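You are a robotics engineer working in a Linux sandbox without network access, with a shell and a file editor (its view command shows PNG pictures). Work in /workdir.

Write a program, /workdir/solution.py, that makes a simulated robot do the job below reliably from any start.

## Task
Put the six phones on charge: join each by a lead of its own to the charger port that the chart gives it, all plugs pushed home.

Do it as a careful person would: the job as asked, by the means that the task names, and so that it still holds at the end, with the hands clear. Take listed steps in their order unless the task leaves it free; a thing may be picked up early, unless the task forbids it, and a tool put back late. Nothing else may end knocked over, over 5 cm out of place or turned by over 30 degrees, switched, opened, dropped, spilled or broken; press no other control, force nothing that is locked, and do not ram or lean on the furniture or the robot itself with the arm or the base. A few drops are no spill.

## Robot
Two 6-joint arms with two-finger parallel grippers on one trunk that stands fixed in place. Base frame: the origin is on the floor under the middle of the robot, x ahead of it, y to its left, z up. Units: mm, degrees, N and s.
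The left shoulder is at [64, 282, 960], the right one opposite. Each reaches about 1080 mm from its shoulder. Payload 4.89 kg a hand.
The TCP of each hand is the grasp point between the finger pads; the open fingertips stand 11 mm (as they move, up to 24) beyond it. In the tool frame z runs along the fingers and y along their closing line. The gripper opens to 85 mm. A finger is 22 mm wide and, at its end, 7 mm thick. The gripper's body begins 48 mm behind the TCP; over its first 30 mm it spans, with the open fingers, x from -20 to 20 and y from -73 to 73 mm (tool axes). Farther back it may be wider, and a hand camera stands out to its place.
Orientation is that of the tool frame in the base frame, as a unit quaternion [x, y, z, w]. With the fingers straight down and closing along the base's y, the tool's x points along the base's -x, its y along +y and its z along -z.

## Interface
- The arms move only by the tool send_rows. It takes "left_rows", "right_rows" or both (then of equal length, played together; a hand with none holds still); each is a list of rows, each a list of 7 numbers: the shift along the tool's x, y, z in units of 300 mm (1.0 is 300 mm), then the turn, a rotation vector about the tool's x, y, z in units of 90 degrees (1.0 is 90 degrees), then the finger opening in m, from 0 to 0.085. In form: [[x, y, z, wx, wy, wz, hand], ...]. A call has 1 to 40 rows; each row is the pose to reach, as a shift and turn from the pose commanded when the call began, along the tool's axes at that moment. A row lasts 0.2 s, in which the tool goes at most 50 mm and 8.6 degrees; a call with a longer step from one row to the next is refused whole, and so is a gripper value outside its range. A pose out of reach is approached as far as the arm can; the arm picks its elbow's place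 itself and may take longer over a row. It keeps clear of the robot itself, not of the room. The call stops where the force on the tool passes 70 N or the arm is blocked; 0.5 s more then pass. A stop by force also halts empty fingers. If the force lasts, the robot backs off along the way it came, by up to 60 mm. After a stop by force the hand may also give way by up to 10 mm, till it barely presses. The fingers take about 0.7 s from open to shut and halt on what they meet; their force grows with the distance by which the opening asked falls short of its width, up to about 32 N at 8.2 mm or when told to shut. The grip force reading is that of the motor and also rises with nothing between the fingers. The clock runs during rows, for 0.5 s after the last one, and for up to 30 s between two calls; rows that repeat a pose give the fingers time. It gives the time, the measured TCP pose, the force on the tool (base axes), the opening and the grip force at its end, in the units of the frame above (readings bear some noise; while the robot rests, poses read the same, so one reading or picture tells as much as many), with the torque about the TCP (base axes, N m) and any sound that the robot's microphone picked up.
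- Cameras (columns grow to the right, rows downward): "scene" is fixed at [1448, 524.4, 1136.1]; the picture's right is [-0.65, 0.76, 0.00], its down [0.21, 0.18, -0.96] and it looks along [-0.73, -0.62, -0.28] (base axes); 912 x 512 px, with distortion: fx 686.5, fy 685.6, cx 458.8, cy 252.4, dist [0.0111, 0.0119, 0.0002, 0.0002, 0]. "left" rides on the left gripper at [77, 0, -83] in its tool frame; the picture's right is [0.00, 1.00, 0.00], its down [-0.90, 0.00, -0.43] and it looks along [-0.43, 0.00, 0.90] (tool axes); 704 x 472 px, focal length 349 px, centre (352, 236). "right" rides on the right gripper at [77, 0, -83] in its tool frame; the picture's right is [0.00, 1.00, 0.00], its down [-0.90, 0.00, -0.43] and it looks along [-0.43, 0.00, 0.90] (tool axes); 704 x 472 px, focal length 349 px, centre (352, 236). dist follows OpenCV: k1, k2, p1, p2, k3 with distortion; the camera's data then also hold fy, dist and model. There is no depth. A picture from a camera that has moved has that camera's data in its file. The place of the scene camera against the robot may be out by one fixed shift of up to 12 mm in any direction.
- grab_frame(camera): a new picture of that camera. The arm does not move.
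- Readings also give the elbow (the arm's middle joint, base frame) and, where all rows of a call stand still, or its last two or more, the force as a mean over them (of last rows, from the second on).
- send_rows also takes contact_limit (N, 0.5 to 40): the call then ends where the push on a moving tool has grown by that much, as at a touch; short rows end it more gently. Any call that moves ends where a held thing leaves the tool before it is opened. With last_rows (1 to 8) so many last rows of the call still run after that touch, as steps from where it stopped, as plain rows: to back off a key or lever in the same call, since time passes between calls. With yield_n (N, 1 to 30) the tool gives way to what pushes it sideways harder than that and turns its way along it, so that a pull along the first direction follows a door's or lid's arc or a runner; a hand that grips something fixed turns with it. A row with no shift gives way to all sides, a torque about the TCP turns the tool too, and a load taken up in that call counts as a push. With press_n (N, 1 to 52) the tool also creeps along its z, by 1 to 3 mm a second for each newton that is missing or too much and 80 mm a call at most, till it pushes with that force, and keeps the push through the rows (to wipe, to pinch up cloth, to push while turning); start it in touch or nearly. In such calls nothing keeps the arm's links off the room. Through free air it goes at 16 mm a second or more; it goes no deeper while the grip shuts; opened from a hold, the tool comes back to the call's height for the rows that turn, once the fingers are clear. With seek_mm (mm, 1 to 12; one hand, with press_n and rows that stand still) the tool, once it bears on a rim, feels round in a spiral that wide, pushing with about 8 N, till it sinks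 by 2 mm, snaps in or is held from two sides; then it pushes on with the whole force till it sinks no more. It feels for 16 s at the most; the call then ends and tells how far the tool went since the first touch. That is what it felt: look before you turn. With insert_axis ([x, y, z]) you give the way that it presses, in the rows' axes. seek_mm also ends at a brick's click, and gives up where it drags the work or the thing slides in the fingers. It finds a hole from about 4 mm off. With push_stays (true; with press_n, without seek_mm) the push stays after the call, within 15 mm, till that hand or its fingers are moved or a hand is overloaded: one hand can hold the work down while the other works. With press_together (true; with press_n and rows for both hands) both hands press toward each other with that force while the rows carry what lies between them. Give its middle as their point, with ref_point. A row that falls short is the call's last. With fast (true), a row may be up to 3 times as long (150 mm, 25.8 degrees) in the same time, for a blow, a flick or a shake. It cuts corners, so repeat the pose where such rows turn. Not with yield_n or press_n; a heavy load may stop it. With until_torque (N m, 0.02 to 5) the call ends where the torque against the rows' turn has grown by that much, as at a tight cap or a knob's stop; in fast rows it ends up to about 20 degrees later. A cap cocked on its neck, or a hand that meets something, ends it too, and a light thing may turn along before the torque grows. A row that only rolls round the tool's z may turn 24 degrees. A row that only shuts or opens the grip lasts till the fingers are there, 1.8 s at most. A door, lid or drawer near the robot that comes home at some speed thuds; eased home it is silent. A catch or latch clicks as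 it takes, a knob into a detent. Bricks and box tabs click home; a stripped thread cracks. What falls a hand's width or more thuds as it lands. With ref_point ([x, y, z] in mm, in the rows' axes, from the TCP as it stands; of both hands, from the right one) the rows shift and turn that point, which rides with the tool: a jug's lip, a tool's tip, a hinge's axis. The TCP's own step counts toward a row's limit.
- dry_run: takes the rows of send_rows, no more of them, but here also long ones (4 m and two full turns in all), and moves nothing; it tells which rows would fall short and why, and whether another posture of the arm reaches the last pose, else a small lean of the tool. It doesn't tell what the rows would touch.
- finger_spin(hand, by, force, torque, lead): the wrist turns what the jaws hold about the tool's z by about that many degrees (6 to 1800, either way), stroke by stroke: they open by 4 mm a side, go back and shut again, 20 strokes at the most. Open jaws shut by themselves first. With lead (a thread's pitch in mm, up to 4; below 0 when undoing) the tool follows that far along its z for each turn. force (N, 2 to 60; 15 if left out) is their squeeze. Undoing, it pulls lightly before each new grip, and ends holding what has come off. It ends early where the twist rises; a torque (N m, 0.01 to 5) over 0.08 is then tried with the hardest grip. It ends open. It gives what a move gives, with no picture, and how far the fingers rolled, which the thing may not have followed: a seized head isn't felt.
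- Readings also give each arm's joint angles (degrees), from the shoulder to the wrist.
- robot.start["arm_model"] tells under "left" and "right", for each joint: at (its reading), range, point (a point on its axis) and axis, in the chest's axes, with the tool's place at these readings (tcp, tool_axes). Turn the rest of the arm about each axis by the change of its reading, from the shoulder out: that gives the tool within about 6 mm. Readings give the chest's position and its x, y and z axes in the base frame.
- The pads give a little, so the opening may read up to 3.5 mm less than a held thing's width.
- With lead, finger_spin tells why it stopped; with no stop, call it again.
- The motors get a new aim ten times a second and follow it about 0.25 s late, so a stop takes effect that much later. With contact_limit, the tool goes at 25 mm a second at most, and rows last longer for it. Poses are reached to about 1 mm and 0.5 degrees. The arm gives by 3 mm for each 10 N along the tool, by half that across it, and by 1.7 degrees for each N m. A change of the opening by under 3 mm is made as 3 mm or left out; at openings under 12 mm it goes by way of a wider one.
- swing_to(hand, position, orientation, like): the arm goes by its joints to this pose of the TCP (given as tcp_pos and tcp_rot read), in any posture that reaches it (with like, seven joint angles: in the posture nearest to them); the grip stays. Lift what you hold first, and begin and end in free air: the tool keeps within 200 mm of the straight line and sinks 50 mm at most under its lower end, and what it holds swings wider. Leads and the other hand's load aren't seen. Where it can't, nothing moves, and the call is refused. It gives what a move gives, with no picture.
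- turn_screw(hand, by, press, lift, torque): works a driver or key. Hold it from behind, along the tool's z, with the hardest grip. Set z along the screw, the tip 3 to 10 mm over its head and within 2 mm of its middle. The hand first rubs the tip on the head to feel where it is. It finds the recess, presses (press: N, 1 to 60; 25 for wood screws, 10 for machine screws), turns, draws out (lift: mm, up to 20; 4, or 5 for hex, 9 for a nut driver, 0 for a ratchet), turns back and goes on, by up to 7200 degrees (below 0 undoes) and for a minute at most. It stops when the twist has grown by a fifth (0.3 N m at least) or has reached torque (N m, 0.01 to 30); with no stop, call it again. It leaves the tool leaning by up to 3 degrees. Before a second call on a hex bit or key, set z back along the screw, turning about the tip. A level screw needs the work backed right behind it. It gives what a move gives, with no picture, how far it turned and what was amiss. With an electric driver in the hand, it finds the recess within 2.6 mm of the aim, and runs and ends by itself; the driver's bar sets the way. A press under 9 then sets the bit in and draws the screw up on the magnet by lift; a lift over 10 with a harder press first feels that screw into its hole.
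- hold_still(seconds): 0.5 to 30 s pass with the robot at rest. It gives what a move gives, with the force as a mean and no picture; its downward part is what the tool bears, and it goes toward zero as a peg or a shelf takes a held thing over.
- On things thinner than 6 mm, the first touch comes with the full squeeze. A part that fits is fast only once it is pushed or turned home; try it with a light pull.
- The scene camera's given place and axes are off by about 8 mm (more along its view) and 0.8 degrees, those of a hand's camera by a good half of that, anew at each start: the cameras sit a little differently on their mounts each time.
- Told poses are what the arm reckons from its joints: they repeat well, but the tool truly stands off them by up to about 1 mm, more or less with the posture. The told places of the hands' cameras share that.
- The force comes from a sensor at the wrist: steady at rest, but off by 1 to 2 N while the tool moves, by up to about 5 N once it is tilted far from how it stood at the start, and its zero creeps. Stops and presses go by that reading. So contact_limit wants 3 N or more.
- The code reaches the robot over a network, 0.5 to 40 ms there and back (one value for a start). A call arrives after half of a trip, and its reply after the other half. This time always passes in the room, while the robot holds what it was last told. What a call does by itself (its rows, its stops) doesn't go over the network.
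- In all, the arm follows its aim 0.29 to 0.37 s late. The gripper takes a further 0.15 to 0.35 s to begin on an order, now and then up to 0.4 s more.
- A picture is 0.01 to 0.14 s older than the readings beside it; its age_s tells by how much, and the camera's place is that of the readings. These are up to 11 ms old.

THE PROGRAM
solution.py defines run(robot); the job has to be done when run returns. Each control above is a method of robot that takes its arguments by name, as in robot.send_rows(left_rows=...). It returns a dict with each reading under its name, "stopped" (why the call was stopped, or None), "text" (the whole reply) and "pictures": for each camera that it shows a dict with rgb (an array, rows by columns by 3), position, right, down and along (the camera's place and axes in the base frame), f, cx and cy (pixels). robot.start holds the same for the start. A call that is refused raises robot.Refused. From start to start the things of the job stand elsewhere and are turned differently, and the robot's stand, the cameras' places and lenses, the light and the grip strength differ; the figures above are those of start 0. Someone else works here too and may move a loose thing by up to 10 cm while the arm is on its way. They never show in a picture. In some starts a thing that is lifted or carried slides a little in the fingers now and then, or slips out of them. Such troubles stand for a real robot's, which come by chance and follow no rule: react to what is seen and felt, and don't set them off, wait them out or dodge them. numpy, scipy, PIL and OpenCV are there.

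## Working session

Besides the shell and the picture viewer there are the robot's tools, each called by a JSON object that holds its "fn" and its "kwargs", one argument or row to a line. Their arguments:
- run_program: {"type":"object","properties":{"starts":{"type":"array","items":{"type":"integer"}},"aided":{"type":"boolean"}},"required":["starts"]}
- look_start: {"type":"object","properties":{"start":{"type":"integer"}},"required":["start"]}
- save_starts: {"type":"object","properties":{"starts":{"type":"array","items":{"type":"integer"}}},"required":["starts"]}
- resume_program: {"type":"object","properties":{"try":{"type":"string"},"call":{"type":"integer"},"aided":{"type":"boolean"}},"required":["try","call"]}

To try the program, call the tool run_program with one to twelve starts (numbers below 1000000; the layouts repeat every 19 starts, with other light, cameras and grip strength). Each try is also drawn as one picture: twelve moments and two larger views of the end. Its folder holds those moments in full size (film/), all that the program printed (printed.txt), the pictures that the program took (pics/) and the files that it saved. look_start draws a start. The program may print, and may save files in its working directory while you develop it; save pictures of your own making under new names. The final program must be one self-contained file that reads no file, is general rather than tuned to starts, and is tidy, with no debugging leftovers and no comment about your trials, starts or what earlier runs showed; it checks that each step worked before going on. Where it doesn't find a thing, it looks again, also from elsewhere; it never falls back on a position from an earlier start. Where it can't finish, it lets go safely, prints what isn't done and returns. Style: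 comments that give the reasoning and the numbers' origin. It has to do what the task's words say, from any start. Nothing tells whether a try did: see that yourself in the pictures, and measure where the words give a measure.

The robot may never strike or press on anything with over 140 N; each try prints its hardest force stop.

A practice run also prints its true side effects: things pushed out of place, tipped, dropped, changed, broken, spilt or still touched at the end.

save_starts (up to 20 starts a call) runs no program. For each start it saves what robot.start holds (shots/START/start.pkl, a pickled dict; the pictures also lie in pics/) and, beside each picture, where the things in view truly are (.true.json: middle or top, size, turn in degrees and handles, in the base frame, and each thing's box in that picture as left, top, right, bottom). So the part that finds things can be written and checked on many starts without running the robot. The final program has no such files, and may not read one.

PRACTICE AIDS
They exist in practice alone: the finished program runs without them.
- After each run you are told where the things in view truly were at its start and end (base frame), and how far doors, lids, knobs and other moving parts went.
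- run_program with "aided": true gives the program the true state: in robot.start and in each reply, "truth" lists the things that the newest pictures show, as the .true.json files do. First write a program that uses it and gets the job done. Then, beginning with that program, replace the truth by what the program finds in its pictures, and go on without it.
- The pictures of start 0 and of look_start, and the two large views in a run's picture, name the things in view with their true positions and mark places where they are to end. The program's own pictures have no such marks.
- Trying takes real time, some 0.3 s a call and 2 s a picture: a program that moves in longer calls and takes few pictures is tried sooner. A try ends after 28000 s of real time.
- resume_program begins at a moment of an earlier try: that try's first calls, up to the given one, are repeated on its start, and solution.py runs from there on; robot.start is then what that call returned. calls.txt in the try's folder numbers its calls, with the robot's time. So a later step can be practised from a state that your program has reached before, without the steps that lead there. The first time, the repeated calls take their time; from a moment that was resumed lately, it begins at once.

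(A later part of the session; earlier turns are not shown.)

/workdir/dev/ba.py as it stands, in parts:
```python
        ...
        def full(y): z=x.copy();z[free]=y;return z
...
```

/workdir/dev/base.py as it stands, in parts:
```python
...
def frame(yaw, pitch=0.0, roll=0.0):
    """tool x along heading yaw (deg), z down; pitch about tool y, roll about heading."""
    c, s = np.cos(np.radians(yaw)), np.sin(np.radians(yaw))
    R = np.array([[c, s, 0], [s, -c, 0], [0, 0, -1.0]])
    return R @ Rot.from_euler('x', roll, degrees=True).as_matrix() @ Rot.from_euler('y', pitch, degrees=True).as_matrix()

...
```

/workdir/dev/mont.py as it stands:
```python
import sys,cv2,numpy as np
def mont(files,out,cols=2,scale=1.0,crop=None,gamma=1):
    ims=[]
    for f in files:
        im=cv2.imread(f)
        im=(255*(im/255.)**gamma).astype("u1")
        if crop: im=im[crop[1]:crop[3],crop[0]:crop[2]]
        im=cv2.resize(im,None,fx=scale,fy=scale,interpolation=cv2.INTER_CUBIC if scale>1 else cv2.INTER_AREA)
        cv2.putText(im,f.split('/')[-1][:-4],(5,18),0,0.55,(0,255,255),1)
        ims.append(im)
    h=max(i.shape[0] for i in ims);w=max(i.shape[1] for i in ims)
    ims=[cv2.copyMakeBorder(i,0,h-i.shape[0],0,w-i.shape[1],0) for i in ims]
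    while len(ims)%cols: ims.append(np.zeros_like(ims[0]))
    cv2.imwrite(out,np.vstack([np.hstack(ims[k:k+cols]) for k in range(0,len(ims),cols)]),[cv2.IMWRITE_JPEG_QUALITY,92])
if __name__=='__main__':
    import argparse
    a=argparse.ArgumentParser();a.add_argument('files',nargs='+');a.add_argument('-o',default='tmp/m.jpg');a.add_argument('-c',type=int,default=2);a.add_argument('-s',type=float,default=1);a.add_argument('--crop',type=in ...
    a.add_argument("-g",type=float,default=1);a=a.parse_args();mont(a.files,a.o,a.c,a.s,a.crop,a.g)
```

```bash
cd /workdir
mkdir -p src; cat > src/10_base.py <<'E'
"""Put six phones on charge: each by a lead of its own, to the port that the chart names.

The right hand does the work.  It first looks at the station from several sides, works out from
those pictures how its camera really sits on its mount, and measures the table, the ports and the
phones' sockets.  Then it takes the leads one by one, wide plug first, and looks afresh before
every grasp and every insertion.  Units are mm, degrees and N; places are in the base frame.
"""
import itertools

import cv2
import numpy as np
from scipy.optimize import least_squares, linear_sum_assignment
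from scipy.spatial.transform import Rotation
import sys, time, pickle  #D
np.set_printoptions(suppress=True, precision=1, linewidth=200)  #D
LOG = [None]  #D
def log(*a): print(*a, file=LOG[0])  #D

UP = np.array([0.0, 0.0, 1.0])

# The fingers, felt against the table: with a nearly shut grip their tips stand 24.8 mm beyond the
# TCP and are 22 mm wide and 5.8 mm thick.
FINGER_LENGTH, FINGER_WIDTH, FINGER_THICK = 24.8, 22.0, 5.8


class Trouble(Exception):
    """A step did not work; the message says what was seen or felt."""


def direction(heading):
    """The level unit vector at this angle from the base's x."""
    return np.array([np.cos(np.radians(heading)), np.sin(np.radians(heading)), 0.0])


def wrapped(angle):
    return (angle + 180.0) % 360.0 - 180.0


def hand_frame(heading, pitch=0.0, roll=0.0):
    """Tool axes with the fingers down and the camera's side of the hand toward `heading`.

    Pitch tilts the fingers toward the heading, roll tilts them to the right of it.  At the
    working heading of about 90 degrees, a positive roll thus points them away from the robot.
    """
    ahead = direction(heading)
    upright = np.column_stack([ahead, np.cross(ahead, UP), -UP])
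    return upright @ Rotation.from_euler('XY', [-roll, pitch], degrees=True).as_matrix()


class Hand:
    """One arm, moved through poses given in the base frame."""

    def __init__(self, robot, side):
        self.robot, self.side = robot, side
        self.read(robot.start)
        self.aim, self.aim_axes = self.pos, self.axes
        self.opening = min(self.gap, 85.0)
        chest = np.array(robot.start['chest position'])
        self.shoulder = chest + np.array(robot.start['arm_model'][side]['point'][0])
        self.sounds = []

    def read(self, reply):
        self.pos = np.array(reply[self.side + '_tcp_pos'], float)
        self.axes = Rotation.from_quat(reply[self.side + '_tcp_rot']).as_matrix()
        self.force = np.array(reply[self.side + '_force'], float)
        self.gap = float(reply[self.side + '_finger_gap'])

    def reaches(self, pos, axes):
        """Whether the right arm gets to this pose.

        From the arm model: the wrist's last axis lies 242 mm behind the TCP, the arm's plane
        passes 133.8 mm beside it, a 100 mm link leads on to the forearm, and forearm and upper
        arm together span 817 mm.  A few mm are kept in hand, as a straight arm cannot push.
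        """
        wrist = pos - 242.0 * axes[:, 2] - self.shoulder
        bearing = np.arctan2(wrist[1], wrist[0]) - np.arcsin(133.8 / np.hypot(*wrist[:2]))
        outward = direction(np.degrees(bearing))
        link = np.array([-axes[2, 2], axes[:, 2] @ outward])
        link *= 100.0 / np.linalg.norm(link)
        return np.hypot(wrist @ outward - link[0], wrist[2] - link[1]) < 810.0

    def leaned(self, pos, heading, pitch=0.0, roll=0.0):
        """The wanted axes, with as much more roll as it takes to reach `pos`."""
        while roll < 50 and not self.reaches(pos, hand_frame(heading, pitch, roll)):
            roll += 2
        return hand_frame(heading, pitch, roll)

    def send(self, rows, **options):
        """Play rows of (place, axes, opening); tell whether they ran to their end."""
        table = []
        for pos, axes, opening in rows:
            shift = self.aim_axes.T @ (pos - self.aim) / 300.0
            turn = Rotation.from_matrix(self.aim_axes.T @ axes).as_rotvec(degrees=True) / 90.0
            table.append([*map(float, shift), *map(float, turn), float(opening) / 1000.0])
        reply = self.robot.send_rows(**{self.side + '_rows': table}, **options)
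        self.read(reply)
        self.sounds += [line for line in reply['text'].splitlines() if line.startswith('heard')]
        self.aim, self.aim_axes, self.opening = rows[-1]
        log('   ', self.side[0], len(rows), 'aim', self.aim, 'at', self.pos, 'F', self.force, 'gap', self.gap, 't', reply['clock'], (reply['stopped'] or '')[:70], [l for l in reply['text'].splitlines() if l.startswith('heard')] or '')  #D
        # Rows count from the commanded pose.  After a stop or a press that is only known from the
        # readings; otherwise it is nudged toward them, which evens out their 0.3 mm of scatter.
        lost = reply['stopped'] or 'press_n' in options or np.linalg.norm(self.pos - self.aim) > 3
        share = 1.0 if lost else 0.3
        error = Rotation.from_matrix(self.aim_axes.T @ self.axes).as_rotvec()
        self.aim = self.aim + share * (self.pos - self.aim)
        self.aim_axes = self.aim_axes @ Rotation.from_rotvec(share * error).as_matrix()
        return not reply['stopped']

    def travel(self, *legs, **options):
        """Go through the legs, each made by `leg`; tell whether no stop cut that short."""
        rows, pos, axes, opening = [], self.aim, self.aim_axes, self.opening
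        for to, to_axes, to_opening, step, dwell in legs:
            to = pos if to is None else np.asarray(to, float)
            opening = opening if to_opening is None else to_opening
            turn = Rotation.from_matrix(axes.T @ (axes if to_axes is None else to_axes)).as_rotvec()
            count = int(max(1, np.ceil(np.linalg.norm(to - pos) / step),
                            np.ceil(np.degrees(np.linalg.norm(turn)) / 8.0)))
            for share in np.arange(1, count + 1) / count:
                rows.append((pos + share * (to - pos),
                             axes @ Rotation.from_rotvec(share * turn).as_matrix(), opening))
            rows += [rows[-1]] * dwell
            pos, axes = rows[-1][:2]
        return all(self.send(rows[first:first + 40], **options)
                   for first in range(0, len(rows), 40))

    def move(self, *legs):
        """Like travel, through free air, where the last pose must be reached."""
        goal = [leg_[0] for leg_ in legs if leg_[0] is not None]
        if not self.travel(*legs) or (goal and np.linalg.norm(self.pos - goal[-1]) > 4):
            raise Trouble('the %s hand was held up at %s' % (self.side, self.pos.round()))

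    def grip(self, opening):
        self.travel(leg(opening=opening))


def leg(pos=None, axes=None, opening=None, step=45.0, dwell=0):
    """A straight stretch: `step` mm a row, then `dwell` rows at rest, since the arm lags its aim
    by about two rows and would cut the corner.  What is not given stays as it is."""
    return pos, axes, opening, step, dwell

E
cat > src/20_camera.py <<'E'

# --------------------------------------------------------------------------------- the camera

class View:
    """One picture of the hand camera; `mount` is the shared correction of that camera's place."""

    def __init__(self, picture, mount):
        self.rgb = np.ascontiguousarray(picture['rgb'][..., :3])
        left, _, right = np.linalg.svd(np.column_stack(
            [picture['right'], picture['down'], picture['along']]))
        self.told_axes, self.told_pos = left @ right, np.array(picture['position'], float)
        self.focal = picture['f']
        # The told centre counts from the picture's corner, OpenCV from the first pixel's middle.
        self.centre = np.array([picture['cx'], picture['cy']]) - 0.5
        self.mount = mount

    @property
    def pos(self):
        return self.told_pos + self.told_axes @ self.mount[:3]

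    @property
    def axes(self):
        return self.told_axes @ Rotation.from_rotvec(self.mount[3:]).as_matrix()

    def project(self, points):
        seen = (np.asarray(points, float) - self.pos) @ self.axes
        return self.focal * seen[..., :2] / np.maximum(seen[..., 2:], 1e-3) + self.centre

    def rays(self, pixels):
        flat = (np.asarray(pixels, float) - self.centre) / self.focal
        rays = np.concatenate([flat, np.ones_like(flat[..., :1])], -1) @ self.axes.T
        return rays / np.linalg.norm(rays, axis=-1, keepdims=True)

    def clear_of_fingers(self):
        """Mask of the pixels that the fingers cover at no opening (they begin at row 275)."""
        mask = np.full(self.rgb.shape[:2], 255, np.uint8)
        outline = [[0, 385], [120, 350], [180, 270], [524, 270], [584, 350], [704, 385],
                   [704, 472], [0, 472]]
        return cv2.fillPoly(mask, [np.array(outline)], 0)

    def clear_of_open_fingers(self):
        mask = self.clear_of_fingers()
        mask[:, 255:450] = 255
        return mask

    def sample(self, points, image=None):
        """The picture (or a map made from it) as it shows on this grid of places."""
        image = self.rgb.astype(np.float32) if image is None else image
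        return cv2.remap(image, self.project(points).astype(np.float32), None, cv2.INTER_LINEAR)


def grid(origin, across, along, columns, rows):
    """Places origin + column * across + row * along, as an array of rows by columns by 3."""
    return (np.asarray(origin, float) + np.asarray(columns)[None, :, None] * across
            + np.asarray(rows)[:, None, None] * along)


def tints(rgb):
    """Log brightness, blueness and greenness.  Shade changes only the first of them."""
    red, green, blue = np.moveaxis(np.log(np.asarray(rgb, np.float32) + 6.0), -1, 0)
    return np.stack([(red + green + blue) / 3, blue - red, green - (red + blue) / 2], -1)


def calibrate(views, mount):
    """Correct `mount` in place, and return the places of the features that it was fitted to.

    The camera sits several mm off its told place, but a plug must meet its port within 1 mm.
    Two sight lines to the same feature must cross; with the hand turned differently between the
    pictures, that is true for only one shift and turn of the camera on its mount.
    """
    sift = cv2.SIFT_create(1500, contrastThreshold=0.012)
    features = [sift.detectAndCompute(cv2.cvtColor(view.rgb, cv2.COLOR_RGB2GRAY),
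                                      view.clear_of_open_fingers()) for view in views]
    pairs = []
    for a, b in itertools.combinations(range(len(views)), 2):
        (points_a, marks_a), (points_b, marks_b) = features[a], features[b]
        if min(len(points_a), len(points_b)) >= 2:
            pairs += [[a, *points_a[best.queryIdx].pt, b, *points_b[best.trainIdx].pt]
                      for best, second in cv2.BFMatcher().knnMatch(marks_a, marks_b, k=2)
                      if best.distance < 0.78 * second.distance]
    pairs = np.array(pairs).reshape(-1, 6)

    def sight_lines(sightings):
        origins, rays = np.empty((len(sightings), 3)), np.empty((len(sightings), 3))
        for index, view in enumerate(views):
            own = sightings[:, 0] == index
            origins[own], rays[own] = view.pos, view.rays(sightings[own, 1:])
        return origins, rays

    def misses(trial, chosen):
        """By how many pixels each pair of sight lines fails to cross."""
        mount[:] = trial
        (from_a, ray_a), (from_b, ray_b) = sight_lines(chosen[:, :3]), sight_lines(chosen[:, 3:])
        across_a, across_b = np.cross(from_b - from_a, ray_a), np.cross(from_b - from_a, ray_b)
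        spread = np.sqrt((across_a ** 2 + across_b ** 2).sum(1)) + 1e-9
        return views[0].focal * (across_a * ray_b).sum(1) / spread

    # 8 mm and 1 degree on the mount can make 20 pixels; false matches drop out as the fit closes in.
    for limit in (20.0, 6.0, 2.5, 1.2):
        kept = pairs[abs(misses(mount.copy(), pairs)) < limit]
        if len(kept) < 60:
            raise Trouble('the pictures share too few features to calibrate the camera')
        mount[:] = least_squares(misses, mount.copy(), args=(kept,), loss='cauchy',
                                 f_scale=limit / 4, x_scale=[1, 1, 1, 0.003, 0.003, 0.003]).x
    log('calibration', len(pairs), len(kept), mount[:3], np.degrees(mount[3:]) * 10, 'median px %.2f' % np.median(abs(misses(mount.copy(), kept))))  #D
    (from_a, ray_a), (from_b, ray_b) = sight_lines(kept[:, :3]), sight_lines(kept[:, 3:])
    normal = np.cross(ray_a, ray_b)
    square = (normal ** 2).sum(1)
    depth = (np.cross(from_b - from_a, ray_b) * normal).sum(1) / (square + 1e-12)
    # Sight lines less than 15 degrees apart tell little of the depth.
    return (from_a + depth[:, None] * ray_a)[square > np.sin(np.radians(15)) ** 2]

E
cat > src/30_station.py <<'E'

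# -------------------------------------------------------------------------------- the station

# The furniture, measured with the calibrated camera.  Heights count from the table top, and
# "ahead" from the line of the phones' front ends toward the leads.
PHONE_PITCH, PHONE_WIDTH, PHONE_LENGTH, PHONE_TOP = 78.0, 66.5, 146.0, 75.0
SOCKET_SIZE, SOCKET_HEIGHT = (9.6, 3.8), 70.0
PORT_PITCH, PORT_SIZE, PORT_HEIGHT = 48.0, (13.4, 5.6), 27.0
CHARGER_AHEAD, CHARGER_LENGTH, CHARGER_TOP = 48.0, 298.0, 43.5
USUAL_TABLE = 740.0  # a work table's height: for the first rough look, until it is measured


def wood_tint(tint):
    """The commonest tint among these pixels: that of the table, which fills most of them."""
    tint = tint.reshape(-1, 3)
    wood = np.median(tint, 0)
    for reach in (0.3, 0.15, 0.1):
        near = np.hypot(*(tint[:, 1:] - wood[1:]).T) < reach
        wood = np.median(tint[near], 0) if near.any() else wood
    return wood


def find_rack(view, table):
    """Middle of the phones' front line and the heading in which their sockets face, or None.

    Seen from above, the rack is a comb: six bars that are not wood, with wood between them.
    """
    step = 2.0
    below = np.append(view.pos[:2], table + PHONE_TOP)
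    columns, rows = np.arange(-400, 400, step), np.arange(-400, 160, step)
    comb = np.zeros((int(PHONE_LENGTH / step) + 7, int(6 * PHONE_PITCH / step) + 1), np.float32)
    across = (np.arange(comb.shape[1]) * step) % PHONE_PITCH - PHONE_PITCH / 2
    bars = abs(across) < PHONE_WIDTH / 2
    comb[3:-4, bars] = 1
    comb = np.where(comb > 0, 1 / comb.sum(), -1 / (comb == 0).sum()).astype(np.float32)
    best = (0.3, None)  # a rack in plain view scores about 0.7, anything else under 0.2
    wood = None
    for heading in np.arange(70.0, 110.5, 1.0):
        places = grid(below, direction(heading - 90), direction(heading), columns, rows)
        seen = view.sample(places, view.clear_of_open_fingers()) > 250
        tint = tints(view.sample(places))
        wood = wood_tint(tint[seen]) if wood is None else wood
        foreign = np.clip(np.hypot(*np.moveaxis(tint[..., 1:] - wood[1:], -1, 0)) / 0.3, 0, 1)
        scores = cv2.matchTemplate(np.where(seen, foreign, 0.5).astype(np.float32), comb,
                                   cv2.TM_CCORR)
        _, score, _, (column, row) = cv2.minMaxLoc(scores)
        if score > best[0]:
            best = (score, (places[row + comb.shape[0] - 4, column + comb.shape[1] // 2], heading))
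    log('rack', best)  #D
    return best[1]

E
cat > dev/collect.py <<'E'

def run(robot):
    LOG[0] = open('log.txt', 'w', buffering=1)
    left, hand = Hand(robot, 'left'), Hand(robot, 'right')
    mount = np.zeros(6); truth = []
    def look():
        r = robot.grab_frame(camera='right'); truth.append(r.get('truth')); return View(r['pictures']['right'], mount)
    left.move(leg([520, 460, 1100]))
    hand.move(leg([min(hand.pos[0], 540), hand.pos[1], 1100]), leg([560, -130, 1100], hand_frame(135)), leg([780, -130, 1100], hand_frame(90), dwell=1))
    views = [look()]
    c, heading = find_rack(views[0], USUAL_TABLE)
    u, n = direction(heading - 90), direction(heading)
    face = np.array([*c[:2], USUAL_TABLE]) + CHARGER_AHEAD * n
    for a, b, z, turn, pitch, roll in [(70, 0, 210, 45, 0, 15), (-60, 0, 225, -10, -50, 0), (-100, 20, 200, -40, 0, -15), (-120, -10, 122, 0, -35, 0), (0, -10, 122, 0, -35, 0), (115, -10, 125, 0, -35, 0), (-10, 60, 260, 0, 10, 0),
        (-130, 10, 110, 0, 10, 0), (0, 10, 110, 0, 10, 0), (160, 10, 110, 0, 20, 0)]:
        p = face + a * u + b * n + z * UP
        hand.move(leg(p, hand.leaned(p, heading + turn, pitch, roll), dwell=1))
        views.append(look())
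    pickle.dump(truth, open('truth.pkl', 'wb'))
E
cat > dev/lib.py <<'E'
import glob,json,os,sys
exec(''.join(open(f).read() for f in sorted(glob.glob('/workdir/src/*.py'))))
def load(f,mount):
    f=f[:-4] if f.endswith('.png') else f
    c=json.load(open(f+'.json'));c['rgb']=cv2.imread(f+'.png')[...,::-1].copy();v=View(c,mount);v.name=f;return v
def save(name,rgb): cv2.imwrite('/workdir/tmp/'+name,np.clip(rgb,0,255).astype('u1')[...,::-1] if rgb.ndim==3 else np.clip(rgb,0,255).astype('u1'))
E
cat runs/003_start1/pics/003_right.json; python3 - <<'E'
exec(open('dev/lib.py').read())
for s in range(1,10):
    t=time.time();v=load(f'runs/003_start{s}/pics/003_right',np.zeros(6));find_rack(v,740);
print(time.time()-t)
print(hand_frame(90,10,15)[:,2])
E
```

```text
{"position": [780.0, -42.9, 1124.2], "right": [1.0, -0.0017, 0.0001], "down": [-0.0016, -0.9034, 0.4288], "along": [-0.0006, -0.4288, -0.9034], "f": 348.8, "cx": 352.0, "cy": 236.0, "age_s": 0.023}rack (0.45687365531921387, (array([ 794. , -168.9,  815. ]), np.float64(90.0)))
rack (0.46246227622032166, (array([ 796.2, -166.1,  815. ]), np.float64(90.0)))
rack (0.515254557132721, (array([ 795.1, -124.2,  815. ]), np.float64(90.0)))
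rack (0.33183684945106506, (array([ 798.4, -218.5,  815. ]), np.float64(90.0)))
rack (0.5237303972244263, (array([ 802.3, -128.5,  815. ]), np.float64(89.0)))
rack (0.39667993783950806, (array([ 791.3, -170. ,  815. ]), np.float64(90.0)))
rack (0.5639848113059998, (array([ 792.4, -122.1,  815. ]), np.float64(89.0)))
rack (0.5550060868263245, (array([ 798.9, -116.4,  815. ]), np.float64(90.0)))
rack (0.5595413446426392, (array([ 796.7, -122.4,  815. ]), np.float64(90.0)))
0.7022366523742676
[ 0.3  0.2 -1. ]
```

```bash
cd /workdir; sed -i 's/leg(\[780, -130, 1100\], hand_frame(90), dwell=1)/leg([780, -130, 1090], hand_frame(90, -10), dwell=1)/' dev/collect.py; sed -i 's/best = (0.3, None)  # a rack in plain view scores about 0.7, anything else under 0.2/best = (0.25, None)  # a rack in plain view scores over 0.5/' src/30_station.py; cat src/*.py dev/collect.py > solution.py
```

```text
(no output)
```

{"fn": "run_program", "kwargs": {
  "starts": [0,1,2,3,4,5,6,7],
  "aided": true
}}

```text
start 0: the program ran to its end; ended at 28 s after 23 calls; force stops 0; side effects: none; picture: runs/012_start0/film.png
truly, at the start (base frame, mm): white charging lead middle [959.0, 71.0, 743.0]; wide white plug middle [1016.0, -26.0, 744.0], turned -160.0 degrees; small white plug middle [985.0, -38.0, 743.0], turned -156.0 degrees; black charging lead middle [918.0, 75.0, 743.0]; wide black plug middle [933.0, -40.0, 744.0], turned -174.0 degrees; small black plug middle [888.0, -30.0, 743.0], turned 176.0 degrees; white charging lead middle [819.0, 74.0, 743.0]; wide white plug middle [851.0, -33.0, 744.0], turned -174.0 degrees; small white plug middle [817.0, -38.0, 743.0], turned -178.0 degrees; black charging lead middle [786.0, 133.0, 743.0]; wide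 black plug middle [790.0, 19.0, 745.0], turned 170.0 degrees; small black plug middle [754.0, 27.0, 743.0], turned 171.0 degrees; white charging lead middle [724.0, 67.0, 742.0]; wide white plug middle [737.0, -45.0, 744.0], turned 177.0 degrees; small white plug middle [699.0, -43.0, 743.0], turned 177.0 degrees; black charging lead middle [669.0, 177.0, 741.0]
truly, at the end (base frame, mm): white charging lead middle [959.0, 71.0, 743.0]; wide white plug middle [1016.0, -26.0, 744.0], turned -160.0 degrees; small white plug middle [985.0, -38.0, 743.0], turned -156.0 degrees; black charging lead middle [918.0, 75.0, 743.0]; wide black plug middle [933.0, -40.0, 744.0], turned -174.0 degrees; small black plug middle [888.0, -30.0, 743.0], turned 176.0 degrees; white charging lead middle [819.0, 74.0, 743.0]; wide white plug middle [851.0, -33.0, 744.0], turned -174.0 degrees; small white plug middle [817.0, -38.0, 743.0], turned -178.0 degrees; black charging lead middle [786.0, 133.0, 743.0]; wide black plug middle [790.0, 19.0, 745.0], turned 170.0 degrees; small black plug middle [754.0, 27.0, 743.0], turned 171.0 degrees; white charging lead middle [724.0, 67.0, 742.0]; wide white plug middle [737.0, -45.0, 744.0], turned 177.0 degrees; small white plug middle [699.0, -43.0, 743.0], turned 177.0 degrees; black charging lead middle [669.0, 177.0, 741.0]

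start 1: the program ran to its end; ended at 26 s after 23 calls; force stops 0; side effects: none; picture: runs/012_start1/film.png
truly, at the start (base frame, mm): white charging lead middle [968.0, 90.0, 743.0]; wide white plug middle [1025.0, -8.0, 744.0], turned -162.0 degrees; small white plug middle [982.0, -22.0, 743.0], turned -164.0 degrees; black charging lead middle [977.0, 25.0, 743.0]; wide black plug middle [981.0, -89.0, 744.0], turned 170.0 degrees; small black plug middle [944.0, -81.0, 743.0], turned 179.0 degrees; white charging lead middle [866.0, 73.0, 743.0]; wide white plug middle [854.0, -34.0, 744.0], turned 161.0 degrees; small white plug middle [809.0, -30.0, 743.0], turned 152.0 degrees; black charging lead middle [838.0, 22.0, 742.0]; wide black plug middle [798.0, -77.0, 744.0], turned 147.0 degrees; small black plug middle [761.0, -66.0, 743.0], turned 151.0 degrees; white charging lead middle [689.0, 49.0, 742.0]; wide white plug middle [719.0, -60.0, 744.0], turned -174.0 degrees; small white plug middle [681.0, -63.0, 743.0], turned -174.0 degrees; black charging lead middle [613.0, 19.0, 742.0]
truly, at the end (base frame, mm): white charging lead middle [968.0, 90.0, 743.0]; wide white plug middle [1025.0, -8.0, 744.0], turned -162.0 degrees; small white plug middle [982.0, -22.0, 743.0], turned -164.0 degrees; black charging lead middle [977.0, 25.0, 743.0]; wide black plug middle [981.0, -89.0, 744.0], turned 170.0 degrees; small black plug middle [944.0, -81.0, 743.0], turned 179.0 degrees; white charging lead middle [866.0, 73.0, 743.0]; wide white plug middle [854.0, -34.0, 744.0], turned 161.0 degrees; small white plug middle [809.0, -30.0, 743.0], turned 152.0 degrees; black charging lead middle [838.0, 22.0, 742.0];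 wide black plug middle [798.0, -77.0, 744.0], turned 147.0 degrees; small black plug middle [761.0, -66.0, 743.0], turned 151.0 degrees; white charging lead middle [689.0, 49.0, 742.0]; wide white plug middle [719.0, -60.0, 744.0], turned -174.0 degrees; small white plug middle [681.0, -63.0, 743.0], turned -174.0 degrees; black charging lead middle [613.0, 19.0, 742.0]

start 2: the program ran to its end; ended at 26 s after 23 calls; force stops 0; side effects: none; picture: runs/012_start2/film.png
truly, at the start (base frame, mm): white charging lead middle [1011.0, 48.0, 742.0]; wide white plug middle [1017.0, -64.0, 744.0], turned 173.0 degrees; small white plug middle [980.0, -60.0, 743.0], turned 173.0 degrees; black charging lead middle [830.0, 67.0, 742.0]; wide black plug middle [912.0, -10.0, 744.0], turned -143.0 degrees; small black plug middle [882.0, -33.0, 743.0], turned -143.0 degrees; white charging lead middle [857.0, 26.0, 745.0]; wide white plug middle [862.0, -85.0, 744.0], turned 173.0 degrees; small white plug middle [824.0, -80.0, 743.0], turned 173.0 degrees; black charging lead middle [778.0, 78.0, 743.0]; wide black plug middle [772.0, -35.0, 744.0], turned 168.0 degrees; small black plug middle [735.0, -27.0, 743.0], turned 168.0 degrees; white charging lead middle [681.0, 23.0, 742.0]; wide white plug middle [706.0, -87.0, 744.0], turned -177.0 degrees; small white plug middle [668.0, -89.0, 743.0], turned -177.0 degrees; black charging lead middle [592.0, 49.0, 742.0]
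truly, at the end (base frame, mm): white charging lead middle [1011.0, 48.0, 742.0]; wide white plug middle [1017.0, -64.0, 744.0], turned 173.0 degrees; small white plug middle [980.0, -60.0, 743.0], turned 173.0 degrees; black charging lead middle [830.0, 67.0, 742.0]; wide black plug middle [912.0, -10.0, 744.0], turned -143.0 degrees; small black plug middle [882.0, -33.0, 743.0], turned -143.0 degrees; white charging lead middle [857.0, 26.0, 745.0]; wide white plug middle [862.0, -85.0, 744.0], turned 173.0 degrees; small white plug middle [824.0, -80.0, 743.0], turned 173.0 degrees; black charging lead middle [778.0, 78.0, 743.0]; wide black plug middle [772.0, -35.0, 744.0], turned 168.0 degrees; small black plug middle [735.0, -27.0, 743.0], turned 168.0 degrees; white charging lead middle [681.0, 23.0, 742.0]; wide white plug middle [706.0, -87.0, 744.0], turned -177.0 degrees; small white plug middle [668.0, -89.0, 743.0], turned -177.0 degrees; black charging lead middle [592.0, 49.0, 742.0]

start 3: the program ran to its end; ended at 27 s after 23 calls; force stops 0; side effects: none; picture: runs/012_start3/film.png
truly, at the start (base frame, mm): white charging lead middle [967.0, 76.0, 743.0]; wide white plug middle [1035.0, -13.0, 744.0], turned -155.0 degrees; small white plug middle [1001.0, -32.0, 743.0], turned -153.0 degrees; black charging lead middle [953.0, 125.0, 743.0]; wide black plug middle [927.0, 4.0, 744.0], turned 158.0 degrees; small black plug middle [891.0, 45.0, 743.0], turned 167.0 degrees; white charging lead middle [830.0, 113.0, 742.0]; wide white plug middle [845.0, 1.0, 744.0], turned 178.0 degrees; small white plug middle [807.0, 3.0, 743.0], turned 178.0 degrees; black charging lead middle [737.0, 84.0, 742.0];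 wide black plug middle [773.0, -23.0, 744.0], turned -171.0 degrees; small black plug middle [736.0, -28.0, 743.0], turned -171.0 degrees; white charging lead middle [669.0, 100.0, 742.0]; wide white plug middle [700.0, -8.0, 744.0], turned -174.0 degrees; small white plug middle [662.0, -12.0, 743.0], turned -174.0 degrees; black charging lead middle [570.0, 140.0, 741.0]
truly, at the end (base frame, mm): white charging lead middle [967.0, 76.0, 743.0]; wide white plug middle [1035.0, -13.0, 744.0], turned -155.0 degrees; small white plug middle [1001.0, -32.0, 743.0], turned -153.0 degrees; black charging lead middle [953.0, 125.0, 743.0]; wide black plug middle [927.0, 4.0, 744.0], turned 158.0 degrees; small black plug middle [891.0, 45.0, 743.0], turned 167.0 degrees; white charging lead middle [830.0, 113.0, 742.0]; wide white plug middle [845.0, 1.0, 744.0], turned 178.0 degrees; small white plug middle [807.0, 3.0, 743.0], turned 178.0 degrees; black charging lead middle [737.0, 84.0, 742.0]; wide black plug middle [773.0, -23.0, 744.0], turned -171.0 degrees; small black plug middle [736.0, -28.0, 743.0], turned -171.0 degrees; white charging lead middle [669.0, 100.0, 742.0]; wide white plug middle [700.0, -8.0, 744.0], turned -174.0 degrees; small white plug middle [662.0, -12.0, 743.0], turned -174.0 degrees; black charging lead middle [570.0, 140.0, 741.0]

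start 4: the program ran to its end; ended at 28 s after 23 calls; force stops 0; side effects: none; picture: runs/012_start4/film.png
truly, at the start (base frame, mm): white charging lead middle [1032.0, -73.0, 742.0]; wide white plug middle [1059.0, -183.0, 744.0], turned -176.0 degrees; small white plug middle [1021.0, -185.0, 743.0], turned -176.0 degrees; black charging lead middle [953.0, 16.0, 742.0]; wide black plug middle [909.0, -88.0, 744.0], turned 147.0 degrees; small black plug middle [877.0, -67.0, 743.0], turned 147.0 degrees; white charging lead middle [805.0, -17.0, 742.0]; wide white plug middle [847.0, -119.0, 744.0], turned -171.0 degrees; small white plug middle [814.0, -132.0, 743.0], turned -172.0 degrees; black charging lead middle [763.0, -13.0, 743.0]; wide black plug middle [767.0, -127.0, 744.0], turned 178.0 degrees; small black plug middle [732.0, -118.0, 743.0], turned 169.0 degrees; white charging lead middle [688.0, -25.0, 742.0]; wide white plug middle [690.0, -138.0, 744.0], turned 172.0 degrees; small white plug middle [653.0, -132.0, 743.0], turned 172.0 degrees; black charging lead middle [563.0, 26.0, 742.0]
truly, at the end (base frame, mm): white charging lead middle [1032.0, -73.0, 742.0]; wide white plug middle [1059.0, -183.0, 744.0], turned -176.0 degrees; small white plug middle [1021.0, -185.0, 743.0], turned -176.0 degrees; black charging lead middle [953.0, 16.0, 742.0]; wide black plug middle [909.0, -88.0, 744.0], turned 147.0 degrees; small black plug middle [877.0, -67.0, 743.0], turned 147.0 degrees; white charging lead middle [805.0, -17.0, 742.0]; wide white plug middle [847.0, -119.0, 744.0], turned -171.0 degrees; small white plug middle [814.0, -132.0, 743.0], turned -172.0 degrees; black charging lead middle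 [763.0, -13.0, 743.0]; wide black plug middle [767.0, -127.0, 744.0], turned 178.0 degrees; small black plug middle [732.0, -118.0, 743.0], turned 169.0 degrees; white charging lead middle [688.0, -25.0, 742.0]; wide white plug middle [690.0, -138.0, 744.0], turned 172.0 degrees; small white plug middle [653.0, -132.0, 743.0], turned 172.0 degrees; black charging lead middle [563.0, 26.0, 742.0]

start 5: the program ran to its end; ended at 27 s after 23 calls; force stops 0; side effects: ch chart is still touched; picture: runs/012_start5/film.png
truly, at the start (base frame, mm): white charging lead middle [947.0, 153.0, 742.0]; wide white plug middle [958.0, 41.0, 744.0], turned 176.0 degrees; small white plug middle [920.0, 44.0, 743.0], turned 176.0 degrees; black charging lead middle [876.0, 76.0, 746.0]; wide black plug middle [937.0, -16.0, 744.0], turned -156.0 degrees; small black plug middle [903.0, -31.0, 743.0], turned -156.0 degrees; white charging lead middle [869.0, 92.0, 742.0]; wide white plug middle [863.0, -20.0, 744.0], turned 167.0 degrees; small white plug middle [826.0, -12.0, 743.0], turned 167.0 degrees; black charging lead middle [742.0, 102.0, 743.0]; wide black plug middle [777.0, -10.0, 744.0], turned -167.0 degrees; small black plug middle [739.0, -4.0, 743.0], turned -168.0 degrees; white charging lead middle [690.0, 122.0, 742.0]; wide white plug middle [691.0, 19.0, 744.0], turned 164.0 degrees; small white plug middle [657.0, 6.0, 743.0], turned 172.0 degrees; black charging lead middle [607.0, 77.0, 742.0]
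truly, at the end (base frame, mm): white charging lead middle [947.0, 153.0, 742.0]; wide white plug middle [958.0, 41.0, 744.0], turned 176.0 degrees; small white plug middle [920.0, 44.0, 743.0], turned 176.0 degrees; black charging lead middle [876.0, 76.0, 746.0]; wide black plug middle [937.0, -16.0, 744.0], turned -156.0 degrees; small black plug middle [903.0, -31.0, 743.0], turned -156.0 degrees; white charging lead middle [869.0, 92.0, 742.0]; wide white plug middle [863.0, -20.0, 744.0], turned 167.0 degrees; small white plug middle [826.0, -12.0, 743.0], turned 167.0 degrees; black charging lead middle [742.0, 102.0, 743.0]; wide black plug middle [777.0, -10.0, 744.0], turned -167.0 degrees; small black plug middle [739.0, -4.0, 743.0], turned -168.0 degrees; white charging lead middle [690.0, 122.0, 742.0]; wide white plug middle [691.0, 19.0, 744.0], turned 164.0 degrees; small white plug middle [657.0, 6.0, 743.0], turned 172.0 degrees; black charging lead middle [607.0, 77.0, 742.0]

start 6: the program ran to its end; ended at 26 s after 23 calls; force stops 0; side effects: none; picture: runs/012_start6/film.png
truly, at the start (base frame, mm): white charging lead middle [935.0, 124.0, 741.0]; wide white plug middle [956.0, 13.0, 744.0], turned -179.0 degrees; small white plug middle [918.0, 13.0, 743.0], turned -179.0 degrees; black charging lead middle [939.0, 30.0, 743.0]; wide black plug middle [946.0, -81.0, 744.0], turned 176.0 degrees; small black plug middle [908.0, -78.0, 743.0], turned 176.0 degrees; white charging lead middle [827.0, 74.0, 742.0]; wide white plug middle [836.0, -39.0, 744.0], turned 175.0 degrees; small white plug middle [798.0, -35.0, 743.0], turned 175.0 degrees; black charging lead middle [752.0, 21.0, 742.0]; wide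 black plug middle [782.0, -88.0, 744.0], turned -175.0 degrees; small black plug middle [744.0, -91.0, 743.0], turned -175.0 degrees; white charging lead middle [667.0, 73.0, 742.0]; wide white plug middle [713.0, -33.0, 744.0], turned -164.0 degrees; small white plug middle [674.0, -36.0, 743.0], turned -169.0 degrees; black charging lead middle [603.0, 123.0, 742.0]
truly, at the end (base frame, mm): white charging lead middle [935.0, 124.0, 741.0]; wide white plug middle [956.0, 13.0, 744.0], turned -179.0 degrees; small white plug middle [918.0, 13.0, 743.0], turned -179.0 degrees; black charging lead middle [939.0, 30.0, 743.0]; wide black plug middle [946.0, -81.0, 744.0], turned 176.0 degrees; small black plug middle [908.0, -78.0, 743.0], turned 176.0 degrees; white charging lead middle [827.0, 74.0, 742.0]; wide white plug middle [836.0, -39.0, 744.0], turned 175.0 degrees; small white plug middle [798.0, -35.0, 743.0], turned 175.0 degrees; black charging lead middle [752.0, 21.0, 742.0]; wide black plug middle [782.0, -88.0, 744.0], turned -175.0 degrees; small black plug middle [744.0, -91.0, 743.0], turned -175.0 degrees; white charging lead middle [667.0, 73.0, 742.0]; wide white plug middle [713.0, -33.0, 744.0], turned -164.0 degrees; small white plug middle [674.0, -36.0, 743.0], turned -169.0 degrees; black charging lead middle [603.0, 123.0, 742.0]

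start 7: the program ran to its end; ended at 27 s after 23 calls; force stops 0; side effects: none; picture: runs/012_start7/film.png
truly, at the start (base frame, mm): white charging lead middle [1023.0, 164.0, 742.0]; wide white plug middle [992.0, 55.0, 744.0], turned 154.0 degrees; small white plug middle [958.0, 72.0, 743.0], turned 154.0 degrees; black charging lead middle [912.0, 112.0, 742.0]; wide black plug middle [940.0, 2.0, 744.0], turned -175.0 degrees; small black plug middle [902.0, -1.0, 743.0], turned -175.0 degrees; white charging lead middle [853.0, 97.0, 742.0]; wide white plug middle [866.0, -15.0, 744.0], turned 177.0 degrees; small white plug middle [828.0, -13.0, 743.0], turned 177.0 degrees; black charging lead middle [739.0, 81.0, 742.0]; wide black plug middle [782.0, -24.0, 744.0], turned -168.0 degrees; small black plug middle [745.0, -32.0, 743.0], turned -168.0 degrees; white charging lead middle [656.0, 129.0, 742.0]; wide white plug middle [690.0, 21.0, 744.0], turned -172.0 degrees; small white plug middle [652.0, 16.0, 743.0], turned -172.0 degrees; black charging lead middle [593.0, 97.0, 742.0]
truly, at the end (base frame, mm): white charging lead middle [1023.0, 164.0, 742.0]; wide white plug middle [992.0, 55.0, 744.0], turned 154.0 degrees; small white plug middle [958.0, 72.0, 743.0], turned 154.0 degrees; black charging lead middle [912.0, 112.0, 742.0]; wide black plug middle [940.0, 2.0, 744.0], turned -175.0 degrees; small black plug middle [902.0, -1.0, 743.0], turned -175.0 degrees; white charging lead middle [853.0, 97.0, 742.0]; wide white plug middle [866.0, -15.0, 744.0], turned 177.0 degrees; small white plug middle [828.0, -13.0, 743.0], turned 177.0 degrees; black charging lead middle [739.0, 81.0, 742.0]; wide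 black plug middle [782.0, -24.0, 744.0], turned -168.0 degrees; small black plug middle [745.0, -32.0, 743.0], turned -168.0 degrees; white charging lead middle [656.0, 129.0, 742.0]; wide white plug middle [690.0, 21.0, 744.0], turned -172.0 degrees; small white plug middle [652.0, 16.0, 743.0], turned -172.0 degrees; black charging lead middle [593.0, 97.0, 742.0]
```

```bash
cd /workdir; ls -d runs/012*; ls -l --time-style=full-iso runs/012*/log.txt | cut -c30-; cat runs/012_start4/log.txt | cut -c1-150
```

```text
runs/012_start0
runs/012_start1
runs/012_start2
runs/012_start3
runs/012_start4
runs/012_start5
runs/012_start6
runs/012_start7
 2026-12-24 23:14:22.848963374 +0000 runs/012_start0/log.txt
 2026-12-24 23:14:51.259195188 +0000 runs/012_start1/log.txt
 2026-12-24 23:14:48.676552990 +0000 runs/012_start2/log.txt
 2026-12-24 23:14:51.030835368 +0000 runs/012_start3/log.txt
 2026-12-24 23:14:17.034250867 +0000 runs/012_start4/log.txt
 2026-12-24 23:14:48.844017819 +0000 runs/012_start5/log.txt
 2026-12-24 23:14:15.083462522 +0000 runs/012_start6/log.txt
 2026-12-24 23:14:16.153825407 +0000 runs/012_start7/log.txt
    l 9 aim [ 520.  460. 1100.] at [ 519.9  459.7 1100.2] F [-0.1  0.1  0.5] gap 85.2 t 2.6  
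    r 16 aim [ 780. -130. 1090.] at [ 780.1 -129.9 1090. ] F [-1.   0.7  0. ] gap 85.2 t 6.5  
rack (0.4894006848335266, (array([ 798.3, -221.8,  815. ]), np.float64(90.0)))
    r 8 aim [ 868.3 -173.8  950. ] at [ 868.2 -174.3  950.2] F [-0.2  0.2 -0.4] gap 85.2 t 9.6  
    r 11 aim [ 738.3 -173.8  965. ] at [ 738.1 -173.2  964.9] F [-4.2  1.1  0.9] gap 85.2 t 12.5  
    r 9 aim [ 698.3 -153.8  940. ] at [ 698.4 -153.5  940.6] F [ 0.2  0.8 -0.2] gap 85.2 t 15.1  
    r 9 aim [ 678.3 -183.8  862. ] at [ 678.3 -183.9  861.7] F [-2.3  1.1  0.4] gap 85.2 t 17.6  
    r 4 aim [ 798.3 -183.8  862. ] at [ 798.2 -183.6  861.6] F [-3.3  1.1 -0.2] gap 85.2 t 19.2  
    r 4 aim [ 913.3 -183.8  865. ] at [ 913.4 -184.   864.8] F [-3.2  0.4 -0.1] gap 85.2 t 20.7  
    r 7 aim [ 788.3 -113.8 1000. ] at [ 787.8 -113.9 1000.1] F [ 0.3 -0.2  0.3] gap 85.2 t 22.9  
    r 6 aim [ 668.3 -163.8  850. ] at [ 667.9 -164.5  850. ] F [0.4 0.1 1.4] gap 85.2 t 24.8  
    r 4 aim [ 798.3 -163.8  850. ] at [ 798.2 -163.7  849.5] F [0.3 0.2 0.1] gap 85.2 t 26.3  
    r 5 aim [ 958.3 -163.8  850. ] at [ 958.4 -163.5  850.2] F [0.4 0.8 0.3] gap 85.2 t 28.1  
```

```bash
cd /workdir
tail -n 4 runs/012_start5/log.txt | cut -c1-150; ls runs/012_start5/film; python3 dev/mont.py runs/012_start{5,3}/pics/0{04,08,18}_right.png -c 3 -s 0.7 -o tmp/m.jpg; ls runs/012_start5/pics/*.png | tr '\n' ' '
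```

```text
    r 8 aim [ 790.8  -22.3 1000. ] at [ 790.7  -21.7 1000.3] F [-0.5  0.7  0.1] gap 85.0 t 22.1  
    r 6 aim [670.8 -72.3 850. ] at [670.7 -72.6 850.1] F [0.  0.9 0.7] gap 85.0 t 23.9  
    r 4 aim [800.8 -72.3 850. ] at [800.6 -72.4 849.7] F [-0.7  0.6 -0.1] gap 85.0 t 25.4  
    r 5 aim [960.8 -72.3 850. ] at [960.4 -71.7 849.3] F [-1.   1.9  0.3] gap 85.0 t 27.1  
00_0s.png
01_0s.png
02_6s.png
03_6s.png
04_12s.png
05_12s.png
06_18s.png
07_18s.png
08_24s.png
09_24s.png
10_27s.png
11_27s.png
runs/012_start5/pics/000_left.png runs/012_start5/pics/000_right.png runs/012_start5/pics/000_scene.png runs/012_start5/pics/004_right.png runs/012_start5/pics/006_right.png runs/012_start5/pics/009_right.png runs/012_start5/pics/011_right.png runs/012_start5/pics/013_right.png runs/012_start5/pics/016_right.png runs/012_start5/pics/018_right.png runs/012_start5/pics/020_right.png runs/012_start5/pics/023_right.png runs/012_start5/pics/025_right.png runs/012_start5/pics/027_right.png [ WARN:0@0.044] global loadsave.cpp:275 findDecoder imread_('runs/012_start5/pics/008_right.png'): can't open/read file: check file path/integrity
Traceback (most recent call last):
  File "/workdir/dev/mont.py", line 18, in <module>
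    a.add_argument("-g",type=float,default=1);a=a.parse_args();mont(a.files,a.o,a.c,a.s,a.crop,a.g)
                                                               ~~~~^^^^^^^^^^^^^^^^^^^^^^^^^^^^^^^^
  File "/workdir/dev/mont.py", line 6, in mont
    im=(255*(im/255.)**gamma).astype("u1")
             ~~^~~~~
TypeError: unsupported operand type(s) for /: 'NoneType' and 'float'
```

View /workdir/runs/012_start5/film.png

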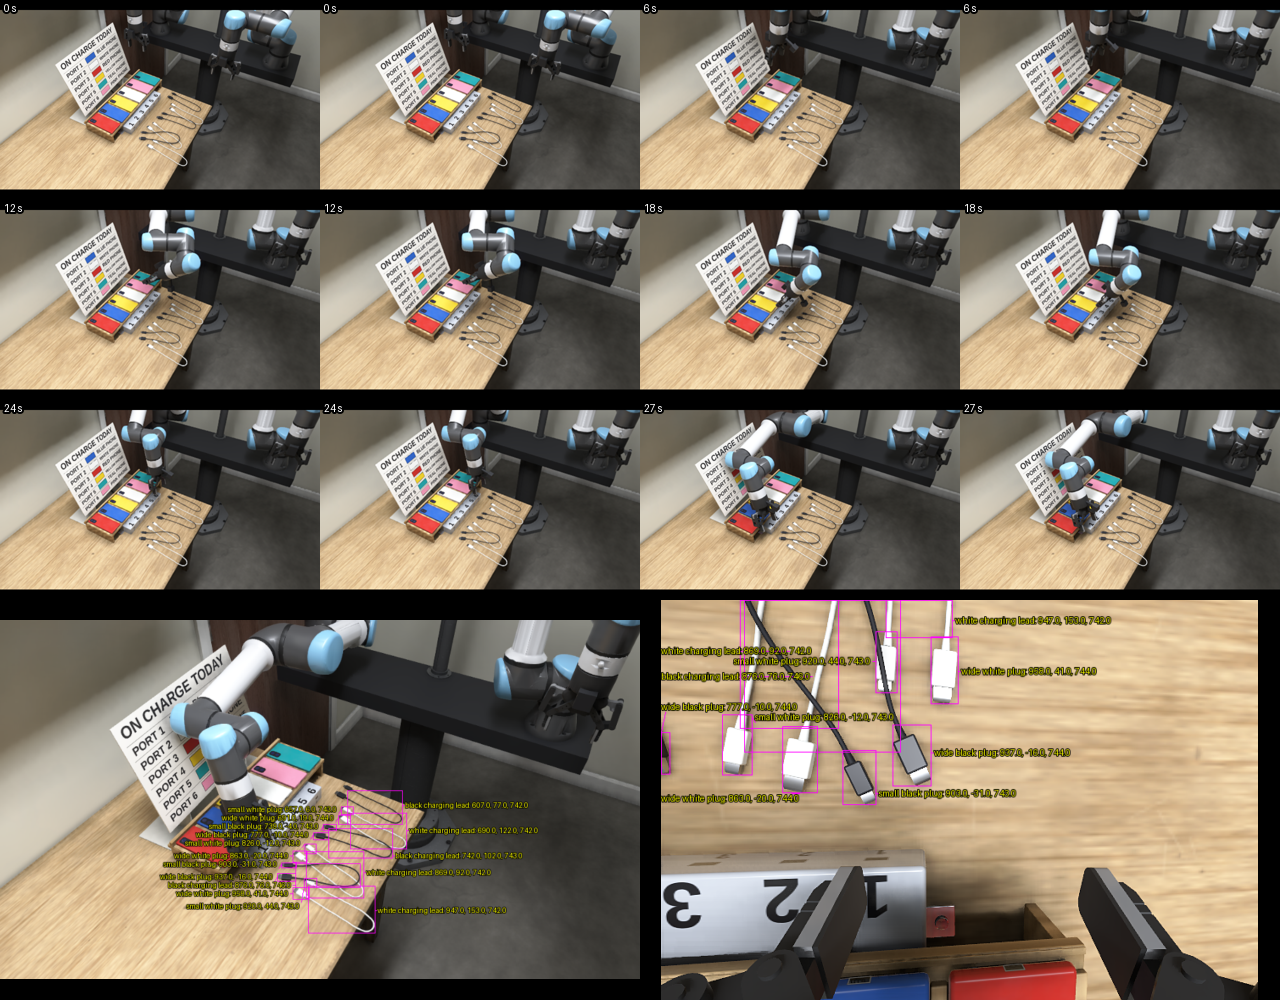

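```bash
cd /workdir; python3 dev/mont.py $(for s in 0 1 2 3 4 5 6 7; do ls runs/012_start$s/pics/*_right.png | sed -n 4p; done) $(ls runs/012_start3/pics/*_right.png | sed -n '2p;6p;8p;9p') -c 3 -s 0.72 -o tmp/m.jpg
```

```text
(no output)
```

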